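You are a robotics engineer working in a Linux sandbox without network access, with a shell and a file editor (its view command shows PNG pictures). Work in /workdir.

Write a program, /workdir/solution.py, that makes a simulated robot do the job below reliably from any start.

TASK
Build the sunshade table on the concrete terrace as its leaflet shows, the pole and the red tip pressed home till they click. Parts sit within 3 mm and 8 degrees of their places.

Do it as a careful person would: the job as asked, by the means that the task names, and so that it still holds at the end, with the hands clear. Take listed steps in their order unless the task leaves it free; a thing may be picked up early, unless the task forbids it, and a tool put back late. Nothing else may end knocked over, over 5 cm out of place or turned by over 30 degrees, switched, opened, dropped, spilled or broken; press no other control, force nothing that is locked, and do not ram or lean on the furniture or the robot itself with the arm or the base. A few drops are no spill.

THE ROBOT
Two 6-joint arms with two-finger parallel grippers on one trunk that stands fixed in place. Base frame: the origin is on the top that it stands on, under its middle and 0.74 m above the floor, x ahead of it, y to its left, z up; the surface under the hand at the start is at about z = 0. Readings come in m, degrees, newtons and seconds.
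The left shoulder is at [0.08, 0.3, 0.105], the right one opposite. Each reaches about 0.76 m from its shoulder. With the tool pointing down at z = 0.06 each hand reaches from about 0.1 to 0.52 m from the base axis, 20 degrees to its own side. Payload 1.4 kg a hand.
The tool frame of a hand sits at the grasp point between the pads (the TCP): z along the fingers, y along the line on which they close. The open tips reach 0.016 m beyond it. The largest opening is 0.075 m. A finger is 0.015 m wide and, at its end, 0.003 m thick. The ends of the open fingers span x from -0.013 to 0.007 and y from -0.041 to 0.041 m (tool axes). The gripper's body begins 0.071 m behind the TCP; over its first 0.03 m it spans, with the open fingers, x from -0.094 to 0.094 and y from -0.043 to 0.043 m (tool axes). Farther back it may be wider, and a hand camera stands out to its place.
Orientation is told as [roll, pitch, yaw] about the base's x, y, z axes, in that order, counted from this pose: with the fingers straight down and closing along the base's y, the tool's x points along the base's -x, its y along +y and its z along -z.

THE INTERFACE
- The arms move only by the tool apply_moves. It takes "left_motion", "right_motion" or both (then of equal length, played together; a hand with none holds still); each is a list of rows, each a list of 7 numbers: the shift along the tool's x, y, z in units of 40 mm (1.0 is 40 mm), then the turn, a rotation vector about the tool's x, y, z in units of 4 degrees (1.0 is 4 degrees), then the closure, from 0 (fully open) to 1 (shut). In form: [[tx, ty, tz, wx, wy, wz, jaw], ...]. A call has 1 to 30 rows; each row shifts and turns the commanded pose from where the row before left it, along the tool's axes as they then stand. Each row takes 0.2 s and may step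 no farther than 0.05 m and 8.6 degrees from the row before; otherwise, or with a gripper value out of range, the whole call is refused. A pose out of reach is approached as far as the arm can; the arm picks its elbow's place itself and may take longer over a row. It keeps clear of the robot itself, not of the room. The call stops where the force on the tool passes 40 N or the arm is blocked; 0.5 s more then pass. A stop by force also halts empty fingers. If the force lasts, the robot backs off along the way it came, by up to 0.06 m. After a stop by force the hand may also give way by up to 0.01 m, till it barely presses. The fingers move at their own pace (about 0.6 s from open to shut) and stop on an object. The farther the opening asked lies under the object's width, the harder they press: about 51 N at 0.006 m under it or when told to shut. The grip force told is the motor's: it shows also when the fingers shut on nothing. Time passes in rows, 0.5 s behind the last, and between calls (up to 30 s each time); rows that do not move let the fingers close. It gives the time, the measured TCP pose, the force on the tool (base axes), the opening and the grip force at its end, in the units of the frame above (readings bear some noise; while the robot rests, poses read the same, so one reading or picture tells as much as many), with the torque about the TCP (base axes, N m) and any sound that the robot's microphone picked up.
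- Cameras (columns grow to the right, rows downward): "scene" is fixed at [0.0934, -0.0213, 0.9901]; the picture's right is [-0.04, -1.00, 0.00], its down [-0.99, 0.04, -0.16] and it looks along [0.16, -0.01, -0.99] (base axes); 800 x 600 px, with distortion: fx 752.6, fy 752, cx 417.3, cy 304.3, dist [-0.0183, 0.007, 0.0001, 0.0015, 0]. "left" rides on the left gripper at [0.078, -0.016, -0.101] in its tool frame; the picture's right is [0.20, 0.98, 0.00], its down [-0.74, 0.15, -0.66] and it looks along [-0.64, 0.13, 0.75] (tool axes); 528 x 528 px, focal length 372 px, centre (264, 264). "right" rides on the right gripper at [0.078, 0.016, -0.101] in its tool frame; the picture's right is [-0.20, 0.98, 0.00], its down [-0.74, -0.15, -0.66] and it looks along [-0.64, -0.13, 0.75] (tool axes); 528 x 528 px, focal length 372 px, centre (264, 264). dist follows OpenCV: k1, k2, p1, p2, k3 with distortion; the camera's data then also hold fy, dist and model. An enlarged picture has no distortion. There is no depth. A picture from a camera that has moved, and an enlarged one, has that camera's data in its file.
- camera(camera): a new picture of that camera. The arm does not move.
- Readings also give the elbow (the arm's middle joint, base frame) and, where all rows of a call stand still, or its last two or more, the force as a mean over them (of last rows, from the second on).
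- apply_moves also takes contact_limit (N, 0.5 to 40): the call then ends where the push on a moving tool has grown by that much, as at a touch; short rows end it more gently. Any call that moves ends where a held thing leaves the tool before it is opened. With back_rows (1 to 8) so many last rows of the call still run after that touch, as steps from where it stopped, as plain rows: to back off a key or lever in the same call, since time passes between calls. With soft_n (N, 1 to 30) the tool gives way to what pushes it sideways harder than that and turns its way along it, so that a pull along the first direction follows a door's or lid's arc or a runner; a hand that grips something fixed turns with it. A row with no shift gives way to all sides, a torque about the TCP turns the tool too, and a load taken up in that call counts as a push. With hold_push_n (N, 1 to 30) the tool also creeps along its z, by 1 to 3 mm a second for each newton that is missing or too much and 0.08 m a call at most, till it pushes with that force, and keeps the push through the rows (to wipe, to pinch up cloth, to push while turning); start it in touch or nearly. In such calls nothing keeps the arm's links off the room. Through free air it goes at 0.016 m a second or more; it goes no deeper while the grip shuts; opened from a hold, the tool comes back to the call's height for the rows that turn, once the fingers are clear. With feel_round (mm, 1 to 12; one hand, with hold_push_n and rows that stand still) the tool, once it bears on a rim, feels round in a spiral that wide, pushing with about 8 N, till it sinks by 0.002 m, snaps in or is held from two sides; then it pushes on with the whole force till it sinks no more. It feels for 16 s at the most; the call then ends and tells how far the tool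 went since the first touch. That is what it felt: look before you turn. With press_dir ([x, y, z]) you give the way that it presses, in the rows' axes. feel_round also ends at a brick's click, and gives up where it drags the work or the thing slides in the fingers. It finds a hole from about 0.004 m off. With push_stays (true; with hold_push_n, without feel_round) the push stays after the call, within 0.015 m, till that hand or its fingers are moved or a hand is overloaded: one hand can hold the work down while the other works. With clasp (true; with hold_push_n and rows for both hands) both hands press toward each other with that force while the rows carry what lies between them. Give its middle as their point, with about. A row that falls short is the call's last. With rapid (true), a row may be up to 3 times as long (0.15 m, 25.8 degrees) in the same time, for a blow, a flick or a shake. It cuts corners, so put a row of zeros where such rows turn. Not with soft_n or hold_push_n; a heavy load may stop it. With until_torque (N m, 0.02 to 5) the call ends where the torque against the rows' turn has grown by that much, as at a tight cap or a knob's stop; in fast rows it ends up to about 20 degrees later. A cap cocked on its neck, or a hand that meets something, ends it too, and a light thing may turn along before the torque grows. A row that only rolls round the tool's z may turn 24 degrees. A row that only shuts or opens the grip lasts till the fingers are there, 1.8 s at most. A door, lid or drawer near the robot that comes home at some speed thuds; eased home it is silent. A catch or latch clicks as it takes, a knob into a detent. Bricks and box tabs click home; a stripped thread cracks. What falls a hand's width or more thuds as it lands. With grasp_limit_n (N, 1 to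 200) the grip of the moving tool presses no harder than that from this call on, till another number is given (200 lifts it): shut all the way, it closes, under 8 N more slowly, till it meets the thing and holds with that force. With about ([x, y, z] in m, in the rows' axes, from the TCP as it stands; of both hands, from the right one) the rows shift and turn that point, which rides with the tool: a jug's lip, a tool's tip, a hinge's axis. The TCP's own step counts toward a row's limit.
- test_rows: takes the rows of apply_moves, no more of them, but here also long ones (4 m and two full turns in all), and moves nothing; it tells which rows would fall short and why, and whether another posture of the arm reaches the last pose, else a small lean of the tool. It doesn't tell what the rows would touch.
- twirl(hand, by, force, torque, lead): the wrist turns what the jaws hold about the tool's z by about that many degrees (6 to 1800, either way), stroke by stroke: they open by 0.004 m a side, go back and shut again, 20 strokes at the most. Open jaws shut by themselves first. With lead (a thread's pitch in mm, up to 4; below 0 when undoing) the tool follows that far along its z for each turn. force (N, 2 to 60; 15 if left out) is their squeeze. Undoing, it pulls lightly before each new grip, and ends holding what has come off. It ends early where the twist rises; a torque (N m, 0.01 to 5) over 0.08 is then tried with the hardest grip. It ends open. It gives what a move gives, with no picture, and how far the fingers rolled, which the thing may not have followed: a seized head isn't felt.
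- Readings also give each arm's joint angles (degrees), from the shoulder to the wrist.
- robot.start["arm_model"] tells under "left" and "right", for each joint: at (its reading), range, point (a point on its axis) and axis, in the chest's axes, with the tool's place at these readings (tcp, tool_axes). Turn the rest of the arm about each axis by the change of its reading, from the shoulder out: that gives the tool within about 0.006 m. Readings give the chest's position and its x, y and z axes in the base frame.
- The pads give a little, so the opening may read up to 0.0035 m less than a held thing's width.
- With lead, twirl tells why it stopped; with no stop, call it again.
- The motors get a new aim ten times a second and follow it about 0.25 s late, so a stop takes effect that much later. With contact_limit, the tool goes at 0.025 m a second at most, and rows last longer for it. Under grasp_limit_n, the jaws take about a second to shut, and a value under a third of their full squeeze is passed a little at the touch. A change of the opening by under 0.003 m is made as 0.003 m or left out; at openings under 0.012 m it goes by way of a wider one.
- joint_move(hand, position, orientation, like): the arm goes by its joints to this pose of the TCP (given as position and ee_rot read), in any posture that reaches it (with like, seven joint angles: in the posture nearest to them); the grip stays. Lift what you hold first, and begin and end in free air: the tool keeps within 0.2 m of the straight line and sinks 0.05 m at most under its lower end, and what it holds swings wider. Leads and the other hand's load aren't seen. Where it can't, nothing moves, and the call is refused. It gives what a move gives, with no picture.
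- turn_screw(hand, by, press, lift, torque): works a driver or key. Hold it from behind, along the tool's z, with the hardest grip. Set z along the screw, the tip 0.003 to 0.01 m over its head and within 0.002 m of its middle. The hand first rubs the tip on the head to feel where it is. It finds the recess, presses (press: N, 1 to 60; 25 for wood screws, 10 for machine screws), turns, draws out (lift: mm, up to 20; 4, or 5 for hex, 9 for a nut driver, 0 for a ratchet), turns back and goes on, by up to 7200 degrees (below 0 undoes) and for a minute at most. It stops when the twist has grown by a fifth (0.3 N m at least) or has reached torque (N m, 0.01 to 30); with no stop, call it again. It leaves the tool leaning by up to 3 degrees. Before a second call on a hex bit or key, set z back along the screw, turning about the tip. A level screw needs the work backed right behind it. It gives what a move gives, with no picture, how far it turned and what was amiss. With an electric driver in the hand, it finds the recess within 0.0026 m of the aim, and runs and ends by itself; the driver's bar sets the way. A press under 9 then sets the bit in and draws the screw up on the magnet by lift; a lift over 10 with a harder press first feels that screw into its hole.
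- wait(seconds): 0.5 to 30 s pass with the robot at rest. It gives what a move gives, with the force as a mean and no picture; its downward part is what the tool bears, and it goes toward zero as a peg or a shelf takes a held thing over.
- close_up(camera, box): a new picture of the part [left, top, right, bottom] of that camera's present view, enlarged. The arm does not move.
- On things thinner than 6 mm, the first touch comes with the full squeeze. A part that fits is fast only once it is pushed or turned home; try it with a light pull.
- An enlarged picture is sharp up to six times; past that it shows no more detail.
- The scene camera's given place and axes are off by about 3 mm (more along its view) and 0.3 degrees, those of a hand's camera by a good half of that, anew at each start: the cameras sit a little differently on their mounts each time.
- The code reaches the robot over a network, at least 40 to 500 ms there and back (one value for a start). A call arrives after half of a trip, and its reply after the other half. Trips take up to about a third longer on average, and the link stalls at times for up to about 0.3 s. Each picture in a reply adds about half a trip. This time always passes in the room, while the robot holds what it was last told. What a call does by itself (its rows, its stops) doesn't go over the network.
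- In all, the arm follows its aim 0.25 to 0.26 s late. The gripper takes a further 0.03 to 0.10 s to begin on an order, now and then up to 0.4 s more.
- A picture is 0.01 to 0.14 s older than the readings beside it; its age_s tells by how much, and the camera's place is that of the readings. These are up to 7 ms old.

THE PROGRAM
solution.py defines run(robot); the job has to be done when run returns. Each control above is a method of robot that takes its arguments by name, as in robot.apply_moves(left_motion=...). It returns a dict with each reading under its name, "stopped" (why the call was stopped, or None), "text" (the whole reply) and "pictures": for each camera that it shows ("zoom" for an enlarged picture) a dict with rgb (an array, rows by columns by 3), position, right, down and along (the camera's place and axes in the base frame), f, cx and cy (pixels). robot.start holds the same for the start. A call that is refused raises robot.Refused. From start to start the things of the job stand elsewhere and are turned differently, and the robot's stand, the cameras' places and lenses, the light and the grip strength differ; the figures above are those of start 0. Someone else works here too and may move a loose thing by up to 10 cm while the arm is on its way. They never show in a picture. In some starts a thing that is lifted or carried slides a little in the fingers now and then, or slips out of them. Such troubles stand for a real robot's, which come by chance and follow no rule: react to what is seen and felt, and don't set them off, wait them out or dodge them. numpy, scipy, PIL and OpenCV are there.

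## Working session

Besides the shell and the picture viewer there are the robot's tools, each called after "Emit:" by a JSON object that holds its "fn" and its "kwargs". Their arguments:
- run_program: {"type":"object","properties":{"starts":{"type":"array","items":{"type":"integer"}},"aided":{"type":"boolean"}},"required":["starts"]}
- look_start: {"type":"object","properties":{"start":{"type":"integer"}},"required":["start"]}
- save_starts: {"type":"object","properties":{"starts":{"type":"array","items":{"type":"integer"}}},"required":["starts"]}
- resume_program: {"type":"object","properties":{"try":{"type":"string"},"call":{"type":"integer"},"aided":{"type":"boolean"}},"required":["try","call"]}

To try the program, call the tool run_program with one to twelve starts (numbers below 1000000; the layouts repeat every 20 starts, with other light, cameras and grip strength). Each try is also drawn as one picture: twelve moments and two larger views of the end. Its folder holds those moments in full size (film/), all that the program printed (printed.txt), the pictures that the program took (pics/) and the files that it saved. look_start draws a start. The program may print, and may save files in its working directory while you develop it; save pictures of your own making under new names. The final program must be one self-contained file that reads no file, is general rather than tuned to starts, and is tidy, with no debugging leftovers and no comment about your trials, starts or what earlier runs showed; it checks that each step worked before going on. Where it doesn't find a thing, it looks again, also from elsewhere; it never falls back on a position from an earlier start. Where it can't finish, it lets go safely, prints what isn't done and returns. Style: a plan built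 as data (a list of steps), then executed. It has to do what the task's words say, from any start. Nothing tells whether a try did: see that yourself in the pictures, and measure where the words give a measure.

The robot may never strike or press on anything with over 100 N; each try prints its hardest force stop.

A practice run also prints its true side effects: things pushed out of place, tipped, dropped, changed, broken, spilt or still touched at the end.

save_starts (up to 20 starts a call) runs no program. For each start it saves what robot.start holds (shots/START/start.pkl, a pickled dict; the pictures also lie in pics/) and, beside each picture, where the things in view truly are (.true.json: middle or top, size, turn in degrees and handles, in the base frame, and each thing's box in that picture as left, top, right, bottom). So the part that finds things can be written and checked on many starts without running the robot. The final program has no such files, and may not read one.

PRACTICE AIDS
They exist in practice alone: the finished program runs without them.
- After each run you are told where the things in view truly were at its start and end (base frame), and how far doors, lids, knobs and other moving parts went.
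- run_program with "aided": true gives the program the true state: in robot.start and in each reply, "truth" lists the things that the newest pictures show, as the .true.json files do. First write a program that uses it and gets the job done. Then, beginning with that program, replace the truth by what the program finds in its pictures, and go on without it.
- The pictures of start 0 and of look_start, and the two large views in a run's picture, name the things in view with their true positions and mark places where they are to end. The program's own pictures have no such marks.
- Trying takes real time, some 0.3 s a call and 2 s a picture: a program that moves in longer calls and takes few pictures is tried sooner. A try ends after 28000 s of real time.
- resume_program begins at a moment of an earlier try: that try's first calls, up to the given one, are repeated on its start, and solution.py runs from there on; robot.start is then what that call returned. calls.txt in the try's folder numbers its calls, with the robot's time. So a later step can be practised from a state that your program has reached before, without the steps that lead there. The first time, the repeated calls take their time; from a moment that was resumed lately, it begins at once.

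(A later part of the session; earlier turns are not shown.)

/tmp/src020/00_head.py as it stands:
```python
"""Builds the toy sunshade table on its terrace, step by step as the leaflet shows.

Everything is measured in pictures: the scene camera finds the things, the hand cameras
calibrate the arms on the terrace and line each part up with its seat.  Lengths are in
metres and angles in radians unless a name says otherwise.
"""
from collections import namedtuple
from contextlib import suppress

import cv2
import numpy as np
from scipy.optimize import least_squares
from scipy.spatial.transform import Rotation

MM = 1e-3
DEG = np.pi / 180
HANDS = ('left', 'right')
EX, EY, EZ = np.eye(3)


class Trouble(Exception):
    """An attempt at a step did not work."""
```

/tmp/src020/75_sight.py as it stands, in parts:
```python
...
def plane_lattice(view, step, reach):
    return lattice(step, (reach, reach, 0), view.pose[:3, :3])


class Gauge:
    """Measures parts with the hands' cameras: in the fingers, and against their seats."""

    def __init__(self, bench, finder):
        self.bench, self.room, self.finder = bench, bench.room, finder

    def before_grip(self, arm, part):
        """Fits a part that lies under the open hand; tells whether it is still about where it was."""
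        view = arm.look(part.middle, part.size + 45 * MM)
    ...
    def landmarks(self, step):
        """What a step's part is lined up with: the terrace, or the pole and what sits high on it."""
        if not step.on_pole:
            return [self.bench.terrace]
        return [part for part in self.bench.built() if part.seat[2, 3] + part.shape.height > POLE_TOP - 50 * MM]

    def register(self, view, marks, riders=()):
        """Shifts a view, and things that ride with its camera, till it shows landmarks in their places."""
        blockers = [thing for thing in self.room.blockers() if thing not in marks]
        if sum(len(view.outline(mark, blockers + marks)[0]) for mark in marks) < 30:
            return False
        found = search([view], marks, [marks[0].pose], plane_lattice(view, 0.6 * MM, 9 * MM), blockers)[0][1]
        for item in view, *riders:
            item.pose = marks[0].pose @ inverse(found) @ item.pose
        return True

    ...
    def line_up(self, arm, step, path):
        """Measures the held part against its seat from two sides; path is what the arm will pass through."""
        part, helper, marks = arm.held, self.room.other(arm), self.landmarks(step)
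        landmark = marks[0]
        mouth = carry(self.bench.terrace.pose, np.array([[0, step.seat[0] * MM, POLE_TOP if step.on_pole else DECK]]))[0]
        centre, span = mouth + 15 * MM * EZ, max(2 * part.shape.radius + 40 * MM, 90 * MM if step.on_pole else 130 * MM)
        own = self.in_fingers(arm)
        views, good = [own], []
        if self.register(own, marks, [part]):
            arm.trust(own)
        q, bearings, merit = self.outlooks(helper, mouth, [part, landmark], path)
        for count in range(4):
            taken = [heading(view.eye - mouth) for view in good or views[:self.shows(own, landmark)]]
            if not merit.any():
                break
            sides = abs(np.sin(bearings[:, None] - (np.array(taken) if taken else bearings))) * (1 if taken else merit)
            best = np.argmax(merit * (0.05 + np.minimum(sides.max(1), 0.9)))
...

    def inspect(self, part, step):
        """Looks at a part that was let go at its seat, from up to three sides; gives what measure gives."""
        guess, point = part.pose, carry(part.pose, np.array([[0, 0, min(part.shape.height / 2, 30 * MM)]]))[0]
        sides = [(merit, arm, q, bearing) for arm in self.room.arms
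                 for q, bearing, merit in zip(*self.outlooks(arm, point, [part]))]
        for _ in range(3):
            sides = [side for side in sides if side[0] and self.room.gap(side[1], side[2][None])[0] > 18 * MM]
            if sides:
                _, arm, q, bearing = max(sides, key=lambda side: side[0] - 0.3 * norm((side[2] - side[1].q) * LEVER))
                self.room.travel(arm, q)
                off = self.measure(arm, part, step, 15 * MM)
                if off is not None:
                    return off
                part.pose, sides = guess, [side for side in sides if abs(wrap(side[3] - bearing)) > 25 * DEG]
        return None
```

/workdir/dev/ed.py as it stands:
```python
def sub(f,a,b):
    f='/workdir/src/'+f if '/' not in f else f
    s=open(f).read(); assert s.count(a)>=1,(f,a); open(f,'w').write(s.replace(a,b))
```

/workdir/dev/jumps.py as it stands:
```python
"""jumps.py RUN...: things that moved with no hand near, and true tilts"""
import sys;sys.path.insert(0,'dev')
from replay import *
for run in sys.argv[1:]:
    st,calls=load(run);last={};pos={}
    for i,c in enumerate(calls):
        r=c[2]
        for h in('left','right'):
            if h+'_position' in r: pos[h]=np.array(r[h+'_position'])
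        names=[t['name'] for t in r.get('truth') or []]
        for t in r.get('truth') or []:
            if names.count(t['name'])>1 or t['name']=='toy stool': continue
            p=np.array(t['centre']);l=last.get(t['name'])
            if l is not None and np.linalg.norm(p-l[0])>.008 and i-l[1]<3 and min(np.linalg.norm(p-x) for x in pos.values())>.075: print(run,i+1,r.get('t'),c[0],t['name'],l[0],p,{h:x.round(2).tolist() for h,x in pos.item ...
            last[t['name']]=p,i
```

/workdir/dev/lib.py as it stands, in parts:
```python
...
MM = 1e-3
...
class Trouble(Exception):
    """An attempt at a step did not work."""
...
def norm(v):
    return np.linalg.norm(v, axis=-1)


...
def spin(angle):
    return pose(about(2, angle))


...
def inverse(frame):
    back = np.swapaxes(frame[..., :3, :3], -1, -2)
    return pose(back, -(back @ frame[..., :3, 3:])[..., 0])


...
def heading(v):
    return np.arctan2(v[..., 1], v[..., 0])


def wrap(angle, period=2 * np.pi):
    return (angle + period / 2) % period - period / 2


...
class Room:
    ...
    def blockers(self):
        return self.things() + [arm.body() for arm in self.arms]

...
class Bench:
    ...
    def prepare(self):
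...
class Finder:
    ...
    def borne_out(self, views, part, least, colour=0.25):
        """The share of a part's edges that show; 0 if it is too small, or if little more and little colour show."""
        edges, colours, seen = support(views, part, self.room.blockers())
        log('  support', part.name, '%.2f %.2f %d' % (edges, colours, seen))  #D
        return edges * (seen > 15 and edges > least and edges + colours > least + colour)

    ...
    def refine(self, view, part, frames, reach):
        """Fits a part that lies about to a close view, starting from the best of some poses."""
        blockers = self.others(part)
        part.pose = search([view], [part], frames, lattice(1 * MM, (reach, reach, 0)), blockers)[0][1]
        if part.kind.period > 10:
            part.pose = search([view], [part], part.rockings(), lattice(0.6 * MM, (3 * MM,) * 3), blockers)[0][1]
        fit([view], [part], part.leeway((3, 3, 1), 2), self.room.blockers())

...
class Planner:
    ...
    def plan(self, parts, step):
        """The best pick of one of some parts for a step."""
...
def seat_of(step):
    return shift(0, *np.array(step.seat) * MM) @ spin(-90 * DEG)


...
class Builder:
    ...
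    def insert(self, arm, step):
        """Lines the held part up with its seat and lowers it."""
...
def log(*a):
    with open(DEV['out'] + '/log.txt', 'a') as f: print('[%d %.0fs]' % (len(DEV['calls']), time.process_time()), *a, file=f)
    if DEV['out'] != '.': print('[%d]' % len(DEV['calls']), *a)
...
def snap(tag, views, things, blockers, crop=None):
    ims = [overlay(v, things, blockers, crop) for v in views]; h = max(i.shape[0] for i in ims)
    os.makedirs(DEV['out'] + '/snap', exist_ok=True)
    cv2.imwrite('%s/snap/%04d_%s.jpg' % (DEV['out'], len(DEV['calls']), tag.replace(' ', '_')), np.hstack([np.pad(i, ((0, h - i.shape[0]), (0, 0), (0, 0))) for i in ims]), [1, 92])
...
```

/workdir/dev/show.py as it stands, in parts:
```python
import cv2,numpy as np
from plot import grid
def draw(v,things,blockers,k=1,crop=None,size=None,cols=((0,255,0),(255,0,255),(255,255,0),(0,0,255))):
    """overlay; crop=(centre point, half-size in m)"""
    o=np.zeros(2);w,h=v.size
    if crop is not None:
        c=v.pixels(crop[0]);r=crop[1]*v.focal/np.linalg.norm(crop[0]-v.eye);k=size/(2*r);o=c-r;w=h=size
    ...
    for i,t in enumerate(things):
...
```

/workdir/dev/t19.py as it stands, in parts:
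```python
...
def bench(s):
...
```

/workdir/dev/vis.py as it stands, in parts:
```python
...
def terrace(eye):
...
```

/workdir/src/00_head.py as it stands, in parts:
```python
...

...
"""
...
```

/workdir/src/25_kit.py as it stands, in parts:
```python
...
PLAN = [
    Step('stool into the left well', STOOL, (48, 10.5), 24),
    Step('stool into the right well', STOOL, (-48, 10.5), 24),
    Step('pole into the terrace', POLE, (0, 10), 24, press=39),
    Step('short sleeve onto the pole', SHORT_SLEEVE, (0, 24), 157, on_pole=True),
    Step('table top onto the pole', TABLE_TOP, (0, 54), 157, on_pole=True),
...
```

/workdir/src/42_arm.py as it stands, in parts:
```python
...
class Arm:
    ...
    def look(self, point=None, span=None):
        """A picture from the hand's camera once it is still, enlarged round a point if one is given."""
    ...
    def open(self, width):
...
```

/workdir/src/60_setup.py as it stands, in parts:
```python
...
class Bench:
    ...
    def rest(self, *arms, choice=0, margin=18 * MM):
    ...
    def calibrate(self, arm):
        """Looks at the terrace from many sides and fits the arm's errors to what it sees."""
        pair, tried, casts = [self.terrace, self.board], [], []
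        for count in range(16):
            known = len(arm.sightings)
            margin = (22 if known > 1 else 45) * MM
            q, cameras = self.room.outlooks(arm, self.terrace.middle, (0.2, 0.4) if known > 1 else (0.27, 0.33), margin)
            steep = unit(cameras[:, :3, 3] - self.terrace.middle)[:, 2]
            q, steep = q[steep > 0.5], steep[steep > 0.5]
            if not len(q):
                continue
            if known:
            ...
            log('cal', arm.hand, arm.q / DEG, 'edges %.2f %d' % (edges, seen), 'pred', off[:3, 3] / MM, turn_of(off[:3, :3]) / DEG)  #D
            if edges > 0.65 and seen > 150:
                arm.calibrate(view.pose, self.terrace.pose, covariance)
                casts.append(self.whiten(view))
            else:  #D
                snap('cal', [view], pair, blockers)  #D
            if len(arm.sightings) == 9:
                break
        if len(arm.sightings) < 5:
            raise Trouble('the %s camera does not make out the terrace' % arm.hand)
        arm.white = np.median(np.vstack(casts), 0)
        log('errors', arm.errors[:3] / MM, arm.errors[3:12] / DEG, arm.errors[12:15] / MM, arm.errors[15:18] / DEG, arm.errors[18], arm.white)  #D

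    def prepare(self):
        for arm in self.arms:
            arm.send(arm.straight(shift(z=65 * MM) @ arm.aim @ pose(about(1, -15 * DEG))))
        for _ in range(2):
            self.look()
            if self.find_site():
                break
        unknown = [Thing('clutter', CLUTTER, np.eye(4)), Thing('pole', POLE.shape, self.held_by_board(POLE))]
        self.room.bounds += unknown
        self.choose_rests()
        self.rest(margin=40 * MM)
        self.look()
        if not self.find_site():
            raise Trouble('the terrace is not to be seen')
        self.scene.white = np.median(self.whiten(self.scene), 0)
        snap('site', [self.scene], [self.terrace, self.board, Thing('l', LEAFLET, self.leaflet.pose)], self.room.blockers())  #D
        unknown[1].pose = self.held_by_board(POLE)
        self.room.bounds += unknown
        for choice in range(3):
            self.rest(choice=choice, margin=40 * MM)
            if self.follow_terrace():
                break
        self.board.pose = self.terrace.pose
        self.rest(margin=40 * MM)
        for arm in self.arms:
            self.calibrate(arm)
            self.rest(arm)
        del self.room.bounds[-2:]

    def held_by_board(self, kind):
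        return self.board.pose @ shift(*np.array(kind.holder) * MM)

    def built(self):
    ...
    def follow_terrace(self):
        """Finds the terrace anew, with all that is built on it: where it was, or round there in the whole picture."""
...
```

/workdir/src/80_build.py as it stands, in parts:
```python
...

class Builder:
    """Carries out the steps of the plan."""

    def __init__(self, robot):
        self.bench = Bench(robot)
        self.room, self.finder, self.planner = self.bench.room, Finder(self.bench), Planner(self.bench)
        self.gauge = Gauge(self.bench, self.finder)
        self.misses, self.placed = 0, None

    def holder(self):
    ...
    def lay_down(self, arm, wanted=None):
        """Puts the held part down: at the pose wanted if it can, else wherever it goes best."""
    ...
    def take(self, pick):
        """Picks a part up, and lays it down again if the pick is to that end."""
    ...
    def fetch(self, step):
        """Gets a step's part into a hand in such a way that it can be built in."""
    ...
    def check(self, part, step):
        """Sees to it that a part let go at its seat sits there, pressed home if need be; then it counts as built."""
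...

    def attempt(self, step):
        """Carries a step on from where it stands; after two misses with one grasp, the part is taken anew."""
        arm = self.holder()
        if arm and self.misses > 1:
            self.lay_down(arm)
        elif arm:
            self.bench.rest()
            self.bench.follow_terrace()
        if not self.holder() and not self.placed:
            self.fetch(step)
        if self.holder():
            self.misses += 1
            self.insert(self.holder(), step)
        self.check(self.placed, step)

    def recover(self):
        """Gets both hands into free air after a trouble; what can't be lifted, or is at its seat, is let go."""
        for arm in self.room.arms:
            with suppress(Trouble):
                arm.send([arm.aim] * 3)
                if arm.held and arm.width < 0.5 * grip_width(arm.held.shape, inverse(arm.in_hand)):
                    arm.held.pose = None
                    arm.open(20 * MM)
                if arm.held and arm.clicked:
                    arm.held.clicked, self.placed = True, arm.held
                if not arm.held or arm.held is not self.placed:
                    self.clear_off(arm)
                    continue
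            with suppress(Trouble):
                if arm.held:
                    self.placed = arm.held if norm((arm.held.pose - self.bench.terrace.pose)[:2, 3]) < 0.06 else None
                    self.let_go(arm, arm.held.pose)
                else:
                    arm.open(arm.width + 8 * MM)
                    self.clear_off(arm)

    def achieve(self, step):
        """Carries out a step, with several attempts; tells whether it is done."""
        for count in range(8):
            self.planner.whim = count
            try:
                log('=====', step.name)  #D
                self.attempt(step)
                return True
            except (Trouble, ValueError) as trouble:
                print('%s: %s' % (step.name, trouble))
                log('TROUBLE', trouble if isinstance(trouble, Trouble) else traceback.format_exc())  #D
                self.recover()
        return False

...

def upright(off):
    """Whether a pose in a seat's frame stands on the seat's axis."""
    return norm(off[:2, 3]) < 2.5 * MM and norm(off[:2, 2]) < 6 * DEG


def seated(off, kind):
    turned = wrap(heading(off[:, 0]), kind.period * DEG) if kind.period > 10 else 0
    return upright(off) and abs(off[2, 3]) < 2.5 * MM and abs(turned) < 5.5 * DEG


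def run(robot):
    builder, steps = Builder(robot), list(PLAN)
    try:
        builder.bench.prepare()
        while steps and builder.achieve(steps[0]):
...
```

```bash
cd /workdir; cat src/70_grasp.py; cat dev/hooks.py dev/snapshot.py dev/replay.py
```

```text
# ---------------------------------------------------------------- choosing grasps
# A grasp is the tool's pose in the part's frame.  A round part looks the same after a turn about its axis,
# so a grasp stands for all its turns, and the turn is chosen anew for picking up and for putting down.

TILTS = np.arange(-180, 180, 7.5) * DEG
DROPS = np.array([60, 45, 32, 22, 14, 7, 0]) * MM
HOVER = 12 * MM
PRESS_LEVER = 140 * MM
SPREADS = np.array([20, 11, 6]) * MM
CARES = 1, 0.5, 0.15
Grasps = namedtuple('Grasps', 'poses cost')
Pick = namedtuple('Pick', 'cost part arm part_pose tool spread stop', defaults=(None,) * 6)


def grasps_of(kind):
    """All grasps at which only the pads meet the part."""
    hold, tilt, turns = combine(range(len(kind.holds)), TILTS, np.arange(0, kind.period, 10) * DEG)
    height, depth = np.array(kind.holds)[hold].T * MM
    poses = shift(z=height) @ spin(turns) @ pose(about(1, np.pi - tilt)) @ shift(z=-depth)
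    body, gaps = Thing('part', kind.shape, np.eye(4)), []
    for grasp in poses:
        finger = FINGER + [0, grip_width(kind.shape, grasp) / 2 + 2.5 * MM, 0, 0]
        balls = np.vstack([PALM, finger, finger * [1, -1, 1, 1]])
        gaps.append(body.gap(carry(grasp, balls[:, :3])[None], balls[:, 3], NIMBLE[-len(balls):])[0])
    keep = np.array(gaps) > 5 * MM
    return Grasps(poses[keep], 0.8 * hold[keep] + (8 * MM / np.array(gaps)[keep]) ** 2)


def grip_width(shape, grasp):
    """A shape's width where the fingers meet it."""
    return shape.width((grasp @ np.array([0, 0, 9 * MM, 1]))[..., 2].clip(2 * MM, shape.height - 2 * MM))


def leverage(arm, q):
    """The lever on the soft wrist joints of a push straight down."""
    frames = arm.frames(q)
    return norm(frames[-1][..., :2, 3] - frames[2][..., :2, 3])


class Planner:
    """Finds the hand and the grasp that bring a part from where it is to where it should be.

    whim is how much chance has a say, so that another attempt goes another way.
    care is the share of the usual margins that is kept; it is less where nothing else will do.
    """

    def __init__(self, bench):
        self.bench, self.room, self.whim, self.care = bench, bench.room, 0, 1
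        self.grasps = {part: grasps_of(part.kind) for part in self.room.parts}

    def headroom(self, part, frame, tool):
        """How far a tool has to rise to have its fingers clear of a part at a pose, and the part off the pole."""
        rise = np.maximum(carry(frame, part.shape.skin)[:, 2].max() - tool[..., 2, 3] + 28 * MM, 30 * MM)
        threaded = part.kind is not POLE and norm((frame - self.bench.terrace.pose)[:2, 3]) < 6 * MM
        return np.maximum(rise, POLE_TOP + HOVER - frame[2, 3]) if threaded else rise

    def turned(self, part, frame, grasps):
        return frame @ spin(np.arange(0, 360, part.kind.period) * DEG) @ grasps[:, None]

    def strain(self, arm, part, frame, tools, rises, spread):
        """The cost of each tool pose at each rise over a part at a pose; infinite from where it can't be reached.

        spread is how much wider than the part the fingers have to open.
        """
        cost = np.full((len(rises), *tools.shape[:2]), np.inf)
        care = self.care
        live = (care * abs(tools[..., 2, 1]) < 0.2) & (tools[..., 2, 2] < 0.35)
        widths = np.round(grip_width(part.shape, inverse(frame) @ tools), 3)
        close = [thing for thing in self.room.things() if thing.name in SURFACES or thing in self.bench.built()]
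        for level, rise in enumerate(rises):
            q = arm.solve(shift(z=rise) @ tools)
            live &= arm.chain.usable(q, care) & (q[..., 2] > (12 + 20 * care) * DEG)
            for width in np.unique(widths[live]):
                these = live & (widths == width)
                gap = self.room.gap(arm, q[these], min(width + spread, JAW), np.zeros((0, 3)), [part], close)
                live[these] = gap > care * 5 * MM
                cost[level][these] = (10 * MM / gap.clip(1 * MM)) ** 2
            awkward = (q[..., 4] / (45 * DEG)) ** 2 + (8 * DEG / arm.chain.slack(q).clip(DEG)) ** 2
            awkward += sum(20 * np.exp(-(norm((q - stop) * LEVER) / 0.07) ** 2) for stop in arm.stops)
            cost[level] = np.where(live, cost[level] + awkward, np.inf)
        return np.maximum.accumulate(cost)

    def on_table(self, arm, part, frame, grasps, spread=SPREADS[0], press=False):
        """For each grasp: the cost and the tool's pose at its best turn, with the part at rest at a pose."""
        tools = self.turned(part, frame, grasps)
        rise = self.headroom(part, frame, tools)
        cost = self.strain(arm, part, frame, tools, [rise, rise / 2, 0], spread)[-1]
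        if press:
            cost += (leverage(arm, arm.solve(tools)) / (20 * MM)) ** 2
        else:
            cost += (np.arccos(np.clip(-tools[..., 2, 2], -1, 1)) / (40 * DEG)) ** 2
        return cost.min(1), tools[range(len(tools)), cost.argmin(1)]

    def on_seat(self, arm, part, step, grasps):
        """For each grasp: the cost, and the tool's pose where it lets the part go at or over its seat."""
        seat = self.bench.terrace.pose @ seat_of(step)
        tools = self.turned(part, seat, grasps)
        travel = (step.mouth - step.seat[1]) * MM
        drops = DROPS[DROPS < travel - 10 * MM] if step.on_pole and not step.press else np.zeros(1)
        rises = [self.headroom(part, seat, tools), *np.arange(travel, drops[0], -25 * MM), *drops]
        cost = self.strain(arm, part, seat, tools, rises, 12 * MM)[-len(drops):] + drops[:, None, None] / (12 * MM)
        if step.press:
            cost += (leverage(arm, arm.solve(tools)) / (30 * MM)) ** 2
        if step.on_pole and part.shape.radius < 10 * MM:  # the hand's camera should see the pole beside the part
            cost += 4 * (unit(carry(grasps, arm.mount[None, :3, 3]))[..., 2] > 0.85)
        cost = cost.swapaxes(0, 1).reshape(len(grasps), -1)
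        drop, turns = np.unravel_index(cost.argmin(1), (len(drops), tools.shape[1]))
        return cost.min(1), shift(z=drops[drop]) @ tools[range(len(tools)), turns]

    def pick(self, part, frame, afterwards, spreads=SPREADS, press=False):
        """The best way to pick a part up at a pose, given each arm's cost of what follows with each grasp."""
        grasps, best = self.grasps[part], Pick(np.inf)
        for narrow, spread in enumerate(spreads):
            for end in ends_of(part, frame) if best.cost > 4 * narrow + 2 else ():
                for arm, later in afterwards.items():
                    keep = np.isfinite(later)
                    if keep.any():
                        cost, tools = self.on_table(arm, part, end, grasps.poses[keep], spread, press)
                        cost += later[keep] + grasps.cost[keep] + 4 * narrow
                        cost += self.whim * (self.room.random.random(len(cost)) + self.room.random.random())
                        if cost.min() < best.cost:
                            best = Pick(cost.min(), part, arm, end, tools[cost.argmin()], spread)
        return best

    def free_places(self, part, near):
        """Poses on the table or the board at which the part may be left, nearest to a point first."""
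        spots = np.transpose(combine(np.arange(0.2, 0.5, 0.02), np.arange(-0.36, 0.37, 0.02), 0.0))
        room = 0.5 * part.size + 8 * MM
        rim = room * about(2, np.arange(8) * np.pi / 4)[:, :, 0]
        levels = np.array([[self.bench.ground(spot + to) for to in rim] for spot in spots])
        spots[:, 2] = levels[:, 0]
        gaps = np.min([thing.gap(spots[:, None] + 5 * MM * EZ, room) for thing in self.room.things()
                       if thing is not part and thing.name not in ('table', 'board')], 0)
        order = np.argsort(norm(spots - near) - 3 * gaps.clip(0, 40 * MM))
        chosen = []
        for i in order[((np.ptp(levels, axis=1) == 0) & (gaps > 10 * MM))[order]]:
            if all(norm(spots[i] - spot) > 0.09 for spot in chosen):
                chosen.append(spots[i])
        return pose(place=np.array(chosen).reshape(-1, 3))

    def stopovers(self, part):
        """Poses at which a part may be laid down for a while."""
        frames = part.resting()
        frames = frames[frames[:, 2, 2] > -0.5][::1 if len(part.kind.leans) == 1 else 3]
        frames = [frame for place in self.free_places(part, part.middle)[:4] for frame in place @ frames]
        return frames + [self.bench.held_by_board(POLE)] * (part.kind is POLE)

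    def drop_off(self, arm, wanted):
        """A pose for the held part at rest, the one wanted if possible, and the lift over it at which to let go."""
        part, grasp = arm.held, inverse(arm.in_hand)[None]
        for frames in [] if wanted is None else [wanted], self.stopovers(part):
            for lift, self.care in zip(shift(z=np.array([0, 2, 5, 12, 30]) * MM), (0.4, 0.3, 0.2, 0.1, 0.1)):
                options = [self.on_table(arm, part, lift @ frame, grasp, SPREADS[1]) for frame in frames]
                cost, tools = min(options, key=lambda option: option[0][0], default=([np.inf], None))
                if np.isfinite(cost[0]):
                    return inverse(lift) @ tools[0] @ arm.in_hand, lift
        raise Trouble('there is no room to put the %s down' % part.name)

    def release(self, arm, step):
        """The pose at or over its seat at which the held part is to be let go."""
        for self.care in 0.4, 0.05:
            cost, tools = self.on_seat(arm, arm.held, step, inverse(arm.in_hand)[None])
            if np.isfinite(cost[0]):
                return tools[0] @ arm.in_hand
        raise Trouble('the %s sits badly in the fingers' % arm.held.name)

    def plan_press(self, part):
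        """The pick of a part in its seat from which a hand can push best."""
        anyhow = {arm: np.zeros(len(self.grasps[part].poses)) for arm in self.room.arms}
        for self.care in CARES:
            best = self.pick(part, part.pose, anyhow, press=True)
            if best.arm:
                return best
        raise Trouble('no hand reaches the %s from above' % part.name)

    def plan(self, parts, step):
        """The best pick of one of some parts for a step."""
        for self.care in CARES:
            best = min((self.way_for(part, step) for part in parts), key=lambda pick: pick.cost)
            if best.arm:
                return best
        for part in parts:
            part.pose = None
        raise Trouble('no grasp reaches the %s' % step.kind.name)

    def way_for(self, part, step):
        """The best pick of a part; its stop, if it has one, is a pose to lay the part down at on the way."""
        grasps = self.grasps[part].poses
        seated = {arm: self.on_seat(arm, part, step, grasps)[0] for arm in self.room.arms}
        best = self.pick(part, part.pose, seated)
        log('plan', part.name, best.arm and best.arm.hand, '%.1f' % best.cost)  #D
        for frame in self.stopovers(part) if best.cost > 12 else ():
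            onward = 4 + self.pick(part, frame, seated, SPREADS[:1]).cost
            if onward < best.cost - 1:
                first = self.pick(part, part.pose, {arm: onward + self.on_table(arm, part, frame, grasps)[0]
                                                    for arm in self.room.arms})
                if first.cost < best.cost:
                    best = first._replace(stop=frame)
                    log('  via', frame[:3, 3] / MM, frame[:3, 2], first.arm.hand, '%.1f, onward %.1f' % (first.cost, onward))  #D
            if best.cost < 12:
                break
        return best


def seat_of(step):
    return shift(0, *np.array(step.seat) * MM) @ spin(-90 * DEG)


def ends_of(part, frame):
    """A part's pose and, if both its ends are alike, the same with its ends swapped."""
    swapped = frame @ shift(z=part.shape.height) @ pose(about(1, np.pi))
    return [end for end in (frame, swapped) if end[2, 2] > -0.5] if part.kind.two_way else [frame]

# ---------------------------------------------------------------- development hooks
import pickle, time, os, traceback
np.set_printoptions(precision=1, suppress=True, linewidth=220)
DEV = dict(calls=[], snaps=0, t0=time.time(), out='.')
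def log(*a):
    with open(DEV['out'] + '/log.txt', 'a') as f: print('[%d %.0fs]' % (len(DEV['calls']), time.process_time()), *a, file=f)
    if DEV['out'] != '.': print('[%d]' % len(DEV['calls']), *a)
def overlay(v, things, blockers, crop=None, size=420):
    o = np.zeros(2); w, h = v.size; k = 1
    if crop is not None:
        c = v.pixels(crop[0]); r = crop[1] * v.focal / norm(crop[0] - v.eye); k = size / (2 * r); o = c - r; w = h = size
    im = cv2.warpAffine(v.rgb[..., ::-1].copy(), np.array([[k, 0, -o[0] * k], [0, k, -o[1] * k]]), (int(w), int(h)), flags=cv2.INTER_CUBIC)
    for i, t in enumerate(things):
        for u in (v.pixels(v.outline(t, blockers)[0]) - o) * k:
            cv2.circle(im, tuple(int(x) for x in np.round(u * 16)), 8, ((0, 255, 0), (255, 255, 0), (255, 0, 255))[min(i, 2)], -1, cv2.LINE_AA, 4)
    return im
def snap(tag, views, things, blockers, crop=None):
    ims = [overlay(v, things, blockers, crop) for v in views]; h = max(i.shape[0] for i in ims)
    os.makedirs(DEV['out'] + '/snap', exist_ok=True)
    cv2.imwrite('%s/snap/%04d_%s.jpg' % (DEV['out'], len(DEV['calls']), tag.replace(' ', '_')), np.hstack([np.pad(i, ((0, h - i.shape[0]), (0, 0), (0, 0))) for i in ims]), [1, 92])
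class Recorder:
    def __init__(s, robot):
        s.robot, s.start, s.Refused = robot, robot.start, robot.Refused
    def __getattr__(s, name):
        def call(**k):
            r = getattr(s.robot, name)(**k)
            keep = dict(r)
            keep['pictures'] = {c: dict(p, rgb=cv2.imencode('.png', np.asarray(p['rgb']))[1]) for c, p in r.get('pictures', {}).items()}
            if DEV['out'] == '.':
                with open('rec.pkl', 'ab') as f: pickle.dump((name, k, keep), f)
            DEV['calls'].append((name, k, dict(keep, pictures={})))
            for t in r.get('truth') or []:
                if t['name'] in ('concrete terrace',): DEV['ter'] = t
            return r
        return call
plain_run = run
def run(robot):
    rec = Recorder(robot); pickle.dump(robot.start, open('rec.pkl', 'wb')); cv2.setNumThreads(1)
    try: plain_run(rec)
    except Exception: print(traceback.format_exc()[-900:]); log(traceback.format_exc())
TRACE = []
def trace(*a):
    with open(DEV['out'] + '/trace.txt', 'a') as f: print('[%d]' % len(DEV['calls']), *a, file=f)
def heard(reply):
    extra = [l for l in reply['text'].splitlines() if not l.startswith(('t:', 'left_', 'right_', 'chest', 'stops so far')) and 'joints allow' not in l]
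    if extra or reply['stopped']: log('TEXT', extra, reply['stopped'])
TRUE_NAMES = {'stool': 'toy stool', 'short blue sleeve': 'short paper sleeve', 'long pink sleeve': 'long paper sleeve', 'red tip': 'sunshade tip'}
def compare(bench, part):
    if part.pose is None: return log('  MISSING', part.name)
    rel = carry(inverse(bench.terrace.pose), part.middle[None])[0] / MM
    tr = DEV['calls'][-1][2].get('truth') if DEV['calls'] else None
    DEV['ter'] = ([t for t in tr or [] if t['name'] == 'concrete terrace'] or [DEV.get('ter')])[0]
    c = [t for t in tr or [] if t['name'] == TRUE_NAMES.get(part.name, part.name)]
    msg = ''
    if c and DEV['ter']:
        off = np.r_[bench.terrace.pose[:2, 3] - DEV['ter']['centre'][:2], 0]
        t = min(c, key=lambda t: norm(t['centre'] + off - part.middle)); msg = 'err %s true tilt %s' % ((part.middle - t['centre'] - off) / MM, t['tilt'])
    log('  at', part.name, rel, 'tilt %.1f' % (np.arccos(np.clip(part.pose[2, 2], -1, 1)) / DEG), msg)
def true_seat(part):
    c = [t for t in DEV['calls'][-1][2].get('truth') or [] if t['name'] == TRUE_NAMES.get(part.name, part.name)]
    if c and DEV.get('ter'):
        t = min(c, key=lambda t: norm(t['centre'] - part.middle))
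        log('  TRUE', part.name, (np.array(t['centre']) - np.r_[DEV['ter']['centre'][:2], 0]) / MM, {k: t[k] for k in t if k in ('tilt', 'turn', 'yaw')}, 'terrace', np.array(DEV['ter']['centre']) / MM, {k: DEV['ter'][k] for k in DEV['ter'] if k in ('tilt', 'turn', 'yaw')})
"""snapshot.py RUN...: replays a try with its own source and pickles the builder at chosen moments into RUN/state/"""
import sys,os,pickle,importlib.util,io
sys.path.insert(0,'/workdir/dev')
from replay import *
def constants(m):
    c={}
    for k,v in vars(m).items():
        if k.isupper() and isinstance(v,(m.Box,m.Lathe,m.Kind)): c[k]=v
        if isinstance(v,m.Kind): c[k+'.shape']=v.shape
    for i,s in enumerate(m.PLAN): c['PLAN%d'%i]=s
    return c
def dump(m,obj,path):
    ids={id(v):k for k,v in constants(m).items()}
    class P(pickle.Pickler):
        def persistent_id(s,o):
            if isinstance(o,m.Recorder): return 'robot'
            if isinstance(o,type) and o.__module__==m.__name__: return 'class '+o.__name__
            if isinstance(o,m.View): o.maps={}
            return ids.get(id(o))
    with open(path,'wb') as f: P(f,2).dump(obj)
def restore(m,path,robot):
    c=constants(m)
    class U(pickle.Unpickler):
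        def persistent_load(s,k): return robot if k=='robot' else getattr(m,k[6:]) if k.startswith('class ') else c[k]
    return U(open(path,'rb')).load()
if __name__=='__main__':
  for run in sys.argv[1:]:
    spec=importlib.util.spec_from_file_location('old',run+'/solution.py');m=importlib.util.module_from_spec(spec);sys.modules['old']=m;spec.loader.exec_module(m)
    m.log=m.trace=m.snap=lambda *a:None;m.DEV['out']='/tmp';os.makedirs(run+'/state',exist_ok=True);B=[]
    def hook(cls,name):
        f=getattr(cls,name)
        def g(self,*a):
            if name=='attempt': B[:]=[self]
            scene=B[0].bench.scene;tone=scene.tone;rgb=scene.rgb;scene.tone=scene.rgb=None
            dump(m,(B[0],a),'%s/state/%04d_%s.pkl'%(run,len(m.DEV['calls']),name));scene.tone,scene.rgb=tone,rgb
            return f(self,*a)
        setattr(cls,name,g)
    hook(m.Builder,'attempt');hook(m.Builder,'insert');hook(m.Gauge,'in_fingers');hook(m.Gauge,'line_up');hook(m.Gauge,'measure');hook(m.Gauge,'before_grip')
    try: m.plain_run(m.Recorder(Replay(run)))
    except End as e: print(e)
    print(run,len(m.DEV['calls']),flush=True)
"""replay.py RUN [extra.py]: runs the present source on a recorded try; goes on with ideal moves after its end"""
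import sys,pickle,subprocess,os,cv2,numpy as np
def load(run):
    f=open(run+'/rec.pkl','rb');st=pickle.load(f);calls=[]
    if isinstance(st,tuple): return st
    try:
        while 1: calls.append(pickle.load(f))
    except EOFError: return st,calls
def decode(r):
    r=dict(r);r['pictures']={c:dict(p,rgb=cv2.imdecode(p['rgb'],1)) for c,p in r['pictures'].items()};return r
class End(BaseException): pass
class Replay:
    class Refused(Exception): pass
    def __init__(s,run,stop=None): s.start,s.calls=load(run);s.i=0;s.stop=stop or len(s.calls)
    def __getattr__(s,name):
        def call(**k):
            if s.i>=s.stop: raise End('end of record')
            n,kk,r=s.calls[s.i]
            if n!=name or set(k)!=set(kk): raise End('diverged at %d: %s %s for %s %s'%(s.i,name,list(k),n,list(kk)))
            s.i+=1;return decode(r)
        return call
if __name__=='__main__':
    subprocess.run(['python3','/workdir/build.py','lib']+sys.argv[2:]);sys.path.insert(0,'/workdir/dev')
    import lib
    lib.DEV['out']='/workdir/view'
    rec=lib.Recorder(Replay(sys.argv[1]))
    try: lib.plain_run(rec)
    except End as e: print(e)
```

```bash
cd /workdir; cat /tmp/a.txt /tmp/b.txt; ls runs/020_start*/state 2>/dev/null | head -80; cat dev/lu.py; cat dev/t20.py; cat dev/t19.py
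```

```text
red tip onto the pole: the red tip is not seen at its seat
The sunshade table is built.
runs/020_start1 962
runs/020_start1/state:
0069_attempt.pkl
0083_before_grip.pkl
0093_in_fingers.pkl
0094_insert.pkl
0098_in_fingers.pkl
0098_line_up.pkl
0112_measure.pkl
0124_measure.pkl
0125_attempt.pkl
0133_before_grip.pkl
0147_in_fingers.pkl
0149_in_fingers.pkl
0176_before_grip.pkl
0195_in_fingers.pkl
0196_insert.pkl
0198_in_fingers.pkl
0198_line_up.pkl
0224_measure.pkl
0235_measure.pkl
0236_attempt.pkl
0242_before_grip.pkl
0253_in_fingers.pkl
0254_insert.pkl
0256_in_fingers.pkl
0256_line_up.pkl
0273_measure.pkl
0300_attempt.pkl
0307_before_grip.pkl
0323_in_fingers.pkl
0325_insert.pkl
0328_in_fingers.pkl
0328_line_up.pkl
0343_measure.pkl
0383_measure.pkl
0385_attempt.pkl
0393_before_grip.pkl
0403_in_fingers.pkl
0404_insert.pkl
0406_in_fingers.pkl
0406_line_up.pkl
0424_measure.pkl
0445_measure.pkl
0446_attempt.pkl
0454_before_grip.pkl
0465_in_fingers.pkl
0466_insert.pkl
0468_in_fingers.pkl
0468_line_up.pkl
0484_measure.pkl
0513_measure.pkl
0514_attempt.pkl
0520_before_grip.pkl
0530_in_fingers.pkl
0531_insert.pkl
0534_in_fingers.pkl
0534_line_up.pkl
0584_measure.pkl
0601_measure.pkl
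0602_attempt.pkl
0608_before_grip.pkl
0630_in_fingers.pkl
0631_insert.pkl
0636_in_fingers.pkl
0636_line_up.pkl
0675_measure.pkl
0686_measure.pkl
0687_attempt.pkl
0694_before_grip.pkl
0707_in_fingers.pkl
0708_insert.pkl
0711_in_fingers.pkl
0711_line_up.pkl
0751_measure.pkl
0781_measure.pkl
0783_measure.pkl
0785_measure.pkl
0793_attempt.pkl
0798_before_grip.pkl
0821_in_fingers.pkl
import sys,re,numpy as np
from collections import defaultdict
D=defaultdict(list)
for run in sys.argv[1:]:
    step=None;cur=[]
    for l in open(run+'/log.txt'):
        if '=====' in l: step=l.split('===== ')[1].strip()
        if 'line up' in l: cur.append(l)
        if cur and ('entered' in l or 'TROUBLE' in l):
            m=re.search(r'drift \[(.*?)\] ways \[(.*?)\] \[\[(\d+), (\d+)\]',cur[-1]);d=np.array(m[1].split(),float)
            D[step].append('%s:%d d%.1f o%s/%s%s'%(run.split('start')[1],len(cur),np.linalg.norm(d),m[3],m[4],'!' if 'TROUBLE' in l else ''));cur=[]
for k,v in D.items(): print(k,'\n   ',' | '.join(v))
import sys;sys.path.insert(0,'dev')
from t19 import *
import lib
lib.log=lambda *a:None
import os;ONLY=[x for x in os.environ.get("ONLY","").split(",") if x]
P=pickle.load(open('dev/poses.pkl','rb'))
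def plan(pl,p,st):
    try: return pl.plan([p],st)
    except Trouble: return Pick(np.inf)
def describe(pl,p,st,pk):
    o='%s%s %.0f t%.0f'%('/' if abs(p.pose[2,2])<.5 else '',pk.arm.hand[0],pk.cost,np.arccos(-pk.tool[2,2])/DEG)
    if pl.care<1: o+=' care%.1f'%pl.care
    if pk.stop is not None:
        o+=' VIA'+('^' if pk.stop[2,2]>.5 else '')
        p.pose=pk.stop;pk=plan(pl,p,st)
        return o+' '+(describe(pl,p,st,pk) if pk.arm else 'FAIL')
    G=inverse(pk.part_pose)@pk.tool;c,t=pl.on_seat(pk.arm,p,st,G[None])
    if st.press: o+=' L%.0f'%(leverage(pk.arm,pk.arm.solve(t[0]))/MM)
    elif st.on_pole: o+=' d%.0f'%((t[0]@inverse(G))[2,3]/MM-st.seat[1])
    return o
for s in map(int,sys.argv[1:]):
    b=bench(s);b.choose_rests()
    for a in b.arms: a.q=b.rests[a][0]
    parts=b.room.parts
    have=list(P[s])
    for p in parts:
        c=[h for h in have if h[0]==TRUE_NAMES.get(p.name,p.name)] or [h for h in P[(s+20)%40] if h[0]==TRUE_NAMES.get(p.name,p.name)]
        if c: p.pose=c[0][1]; have=[h for h in have if h is not c[0]]
        if p.kind.holder: p.pose=b.held_by_board(p.kind)
    pl=Planner(b);out=[];t0=time.time()
    for p,st in zip(parts,PLAN):
        if ONLY and p.kind.name not in ONLY: pass
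        elif p.pose is None: out.append('-')
        else:
            pk=plan(pl,p,st)
            out.append(describe(pl,p,st,pk) if pk.arm else 'FAIL')
        p.seat=seat_of(st);p.pose=b.terrace.pose@p.seat
    print(s,' | '.join(out),'%.0fs'%(time.time()-t0),flush=True)
import sys;sys.path.insert(0,'dev')
from lib import *
from show import *
import json,glob
def truth(s): return json.load(open(glob.glob(f'shots/{s}/pics/*scene*.true.json')[0]))['things']
S={'toy stool':STOOL,'short paper sleeve':SHORT_SLEEVE,'long paper sleeve':LONG_SLEEVE,'round table top':TABLE_TOP,'large canopy':LARGE_CANOPY,'small canopy':SMALL_CANOPY,'bamboo pole':POLE,'sunshade tip':TIP}
SC=pickle.load(open('dev/scene.pkl','rb'))
class Fake:
    def __init__(s,n): s.start=pickle.load(open(f'shots/{n}/start.pkl','rb'))
def bench(s):
    b=Bench(Fake(s));b.find_site();b.scene.white=np.median(b.whiten(b.scene),0);return b
if __name__=='__main__':
  stats={};poses={}
  for s in range(40):
    b=bench(s);v=b.scene;tr=truth(s);bl=b.room.blockers()
    ter=[t for t in tr if t['name']=='concrete terrace'][0];off=np.r_[b.terrace.pose[:2,3]-ter['centre'][:2],0]
    poses[s]=[]
    for t in tr:
        if t['name'] not in S: continue
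        sh=S[t['name']];T=Thing(t['name'],sh)
        c=shift(*(t['centre']+off))@spin(np.arange(0,360,10)*DEG if t['tilt']>45 else np.arange(0,40,4)*DEG)@pose(about(1,(t['tilt'] if t['tilt']>45 else 0)*DEG))@shift(z=-sh.height/2)
        T.pose=search([v],[T],c,lattice(.001,(.004,.004,0)),bl)[0][1]
        poses[s].append((t['name'],T.pose,t['tilt']))
        hsv=cv2.cvtColor((cv2.GaussianBlur(v.rgb,(0,0),.8)/(255*v.white)).astype('f4'),cv2.COLOR_RGB2HSV)
        for name,pts in v.coloured(T,bl+[T]):
            if len(pts)<15: continue
            px=v.pixels(pts);x,y=np.rint(px).astype(int).T;h=hsv[y,x].copy();h[:,0]=wrap(h[:,0]-COLOURS[name][0],360)+COLOURS[name][0]
            stats.setdefault((t['name'],name),[]).append(np.percentile(h,[30,50,80],axis=0))
    for nm,pts in (('board',carry(b.board.pose,np.transpose(combine(np.arange(-100,121,10)*MM,np.arange(-290,291,10)*MM,6*MM)))),('table',np.transpose(combine(np.arange(.12,.55,.02),np.arange(-.42,.42,.02),0.)))):
        x,y=v.pixels(pts[v.shows(pts+MM*EZ,bl)]).astype(int).T;h=hsv[y,x];stats.setdefault((nm,''),[]).append(np.percentile(h,[10,50,90],axis=0))
  for k,a in stats.items():
    a=np.array(a)*[1,100,100];print(k,len(a))
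    for j,n in enumerate('HSV'): print('   ',n,'lo',np.percentile(a[:,0,j],[0,10,50]),'med',np.percentile(a[:,1,j],[0,50,100]),'hi',np.percentile(a[:,2,j],[50,90,100]))
  pickle.dump(poses,open('dev/poses.pkl','wb'))
```

```bash
cd /workdir; cat dev/ed.py; cat > /tmp/e10.py <<'EOF'
import sys;sys.path.insert(0,'/workdir/dev')
from ed import sub
f='src/75_sight.py'
sub(f,'''        """What a step's part is lined up with: the terrace, or the pole and what sits high on it."""
        if not step.on_pole:
            return [self.bench.terrace]''','''        """What a step's part is lined up with: the terrace and its stools, or the pole and what sits high on it."""
        if not step.on_pole:
            return [self.bench.terrace, *self.bench.built()]''')
sub(f,'''    def register(self, view, marks, riders=()):''','''    def register(self, view, marks, riders=(), reach=9 * MM):''')
sub(f,'''plane_lattice(view, 0.6 * MM, 9 * MM), blockers)''','''plane_lattice(view, 0.6 * MM, reach), blockers)''')
sub(f,'''self.register(own, marks, [part]):''','''self.register(own, marks, [part], 4.5 * MM):''')
f='src/60_setup.py'
sub(f,'''        """Looks at the terrace from many sides and fits the arm's errors to what it sees."""
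        pair, tried, casts = [self.terrace, self.board], [], []
''','''        """Looks at the terrace from many sides and fits the arm's errors to what it sees; tells whether it could."""
        pair, tried, casts = [self.terrace, self.board], [], []
        before, arm.sightings = self.terrace.pose, []
''')
sub(f,'''        if len(arm.sightings) < 5:
            raise Trouble('the %s camera does not make out the terrace' % arm.hand)
        arm.white = np.median(np.vstack(casts), 0)
''','''        self.rest(arm)
        self.follow_terrace()
        if len(arm.sightings) < 5 or norm((self.terrace.pose - before)[:2, 3]) > 2 * MM:
            return False
        arm.white = np.median(np.vstack(casts), 0)
''')
sub(f,'''arm.errors[18], arm.white)  #D
''','''arm.errors[18], arm.white)  #D
        return True
''')
sub(f,'''            self.calibrate(arm)
            self.rest(arm)
''','''            if not any(self.calibrate(arm) for _ in range(3)):
                raise Trouble('the %s camera does not make out the terrace' % arm.hand)
''')
EOF
python3 /tmp/e10.py; python3 build.py lib; cat /tmp/a.txt /tmp/b.txt; python3 dev/jumps.py runs/020_start* 2>&1 | tail -20
```

```text
def sub(f,a,b):
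    f='/workdir/src/'+f if '/' not in f else f
    s=open(f).read(); assert s.count(a)>=1,(f,a); open(f,'w').write(s.replace(a,b))
lib 2042 lines
red tip onto the pole: the red tip is not seen at its seat
The sunshade table is built.
runs/020_start1 962
short sleeve onto the pole: the short blue sleeve and its seat are not seen from two sides
red tip onto the pole: the red tip has not found its way in
The sunshade table is built.
runs/020_start11 1101
runs/020_start1 777 1231.8 apply_moves sunshade tip [ 0.284 -0.025  0.109] [ 0.198 -0.009  0.007] {'left': [0.27, -0.02, 0.1], 'right': [0.35, -0.1, 0.2]}
runs/020_start13 212 382.1 apply_moves bamboo pole [0.384 0.162 0.113] [ 0.329 -0.072  0.116] {'left': [0.33, -0.09, 0.19], 'right': [0.29, -0.49, 0.2]}
runs/020_start19 119 286.0 apply_moves large canopy [ 0.38  -0.247  0.027] [ 0.349 -0.221  0.027] {'left': [0.2, 0.41, 0.2], 'right': [-0.07, -0.66, 0.13]}
```

```bash
cd /workdir; cat > /tmp/e11.py <<'EOF'
import sys;sys.path.insert(0,'/workdir/dev')
from ed import sub
f='src/75_sight.py'
sub(f,'''    def inspect(self, part, step):''','''    def turned_canopies(self):
        """The canopies on the pole that the scene camera shows turned out of their places, from below."""
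        turned = []
        for step, part in zip(PLAN, self.bench.built()):
            if part.kind.period > 10:
                view, expected = self.bench.look(part.middle, part.size), part.pose
                self.finder.refine(view, part, expected @ spin(np.arange(-20, 20, 2) * DEG), 4 * MM)
                off = inverse(self.bench.terrace.pose @ seat_of(step)) @ part.pose
                snap('review ' + part.name, [view], [part], self.room.blockers())  #D
                log('  review', part.name, off[:3, 3] / MM, 'turn %.1f' % (misturn(off, part.kind) / DEG))  #D
                if self.finder.borne_out([view], part, 0.6) and misturn(off, part.kind) > 6.5 * DEG:
                    turned.append(part)
                else:
                    part.pose = expected
        return turned

    def inspect(self, part, step):''')
sub(f,'''class Gauge:''','''def upright(off):
    """Whether a pose in a seat's frame stands on the seat's axis."""
    return norm(off[:2, 3]) < 2.5 * MM and norm(off[:2, 2]) < 6 * DEG


def misturn(off, kind):
    return abs(wrap(heading(off[:, 0]), kind.period * DEG)) if kind.period > 10 else 0.0


def seated(off, kind):
    return upright(off) and abs(off[2, 3]) < 2.5 * MM and misturn(off, kind) < 5.5 * DEG


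class Gauge:''')
f='src/80_build.py'
s=open(f).read()
a=s.index('    def attempt(self, step):');b=s.index('    def recover(self):')
s=s[:a]+'''    def review(self):
        """Takes the topmost part off again if a canopy has been turned since it was built in."""
        self.bench.rest()
        built, turned = self.bench.built(), self.gauge.turned_canopies()
        if turned:
            built[-1].seat = None
            self.take(self.planner.plan(built[-1:], PLAN[len(built) - 1]))
            if self.holder() and turned[0] is not built[-1]:
                self.lay_down(self.holder())
            raise Trouble('the %s has been turned and is done anew' % turned[0].name)

    def attempt(self, step):
        """Carries a step on from where it stands; after two misses with one grasp, the part is taken anew."""
        arm = self.holder()
        if arm and (self.misses > 1 or arm.held.kind is not step.kind):
            self.lay_down(arm)
        elif arm:
            self.bench.rest()
            self.bench.follow_terrace()
        if not self.holder() and not self.placed:
            self.review()
            self.fetch(step)
        if self.holder():
            self.misses += 1
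            self.insert(self.holder(), step)
        self.check(self.placed, step)

'''+s[b:]
a=s.index('    def achieve(self, step):')
s=s[:a]+'''    def to_do(self):
        return PLAN[len(self.bench.built()):]

    def build(self):
        """Carries out the steps of the plan in their order, with several attempts at each."""
        attempts = Counter()
        while self.to_do() and attempts[self.to_do()[0].name] < ATTEMPTS:
            step = self.to_do()[0]
            self.planner.whim = attempts[step.name]
            attempts[step.name] += 1
            try:
                log('=====', step.name)  #D
                self.attempt(step)
            except (Trouble, ValueError) as trouble:
                print('%s: %s' % (step.name, trouble))
                log('TROUBLE', trouble if isinstance(trouble, Trouble) else traceback.format_exc())  #D
                self.recover()

    def finish(self):
        """Puts down what a hand still holds, takes both hands away from the work and tells what isn't done."""
        arm, turned = self.holder(), []
        with suppress(Exception):
            if arm:
                self.lay_down(arm)
        with suppress(Exception):
            self.bench.rest()
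            turned = self.gauge.turned_canopies()
        faults = [step.name for step in self.to_do()] + ['turning the %s true' % part.name for part in turned]
        print('Not done: ' + '; '.join(faults) if faults else 'The sunshade table is built.')


def run(robot):
    builder = Builder(robot)
    try:
        builder.bench.prepare()
        builder.build()
    except Exception as trouble:
        print('Cannot go on:', trouble)
        log(traceback.format_exc())  #D
    builder.finish()
'''
s=s.replace('''class Builder:''','''ATTEMPTS = 8


class Builder:''')
open(f,'w').write(s)
sub('00_head.py','from collections import namedtuple','from collections import Counter, namedtuple')
EOF
python3 /tmp/e11.py; python3 build.py lib; cat /tmp/a.txt /tmp/b.txt | grep runs; grep -n "in hand\|=====" runs/020_start1/log.txt | tail -8;  grep -n "in hand\|=====" runs/020_start11/log.txt | tail -8
```

```text
lib 2082 lines
runs/020_start1 962
runs/020_start11 1101
773:[687 158s] ===== red tip onto the pole
797:[708 170s]   in hand [ 0.2 -0.1 -1.4] [ 0.2  6.9 -0.2] width 13.3
802:[712 171s]   in hand [ 0.3 -0.  -0.4] [ 0.1 -0.2 -0.2] width 13.3
889:[793 185s] ===== red tip onto the pole
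925:[823 200s]   in hand [-0.1  0.2  0.2] [ 0.   0.2 -0.4] width 13.3
928:[825 201s]   in hand [ 0.1  0.  -0.3] [-0.   3.   0.1] width 13.3
969:[863 215s]   in hand [ 0.1  0.4 -1.5] [-0.2  6.8  0.2] width 13.3
976:[870 216s]   in hand [ 0.4  0.1 -0.5] [-0.1 -0.1  0.2] width 13.3
819:[764 189s]   in hand [-0.2  0.   0.1] [-0.   0.3 -0.2] width 17.4
871:[814 201s] ===== red tip onto the pole
910:[849 227s]   in hand [0.1 0.9 0.1] [-0.   1.1 -0.1] width 13.2
913:[851 228s]   in hand [-0.2  0.1  0.2] [-0.  -0.1 -0. ] width 13.2
954:[890 241s]   in hand [-0.4  0.9  0.2] [-0.1  1.7  0.2] width 13.2
958:[894 242s]   in hand [ 0.5  0.1 -0.6] [ 0.   5.9 -0. ] width 13.2
1052:[982 246s] ===== red tip onto the pole
1063:[992 249s]   in hand [-2.7  0.8  4. ] [-0.1 -9.3  0.2] width 13.2
```

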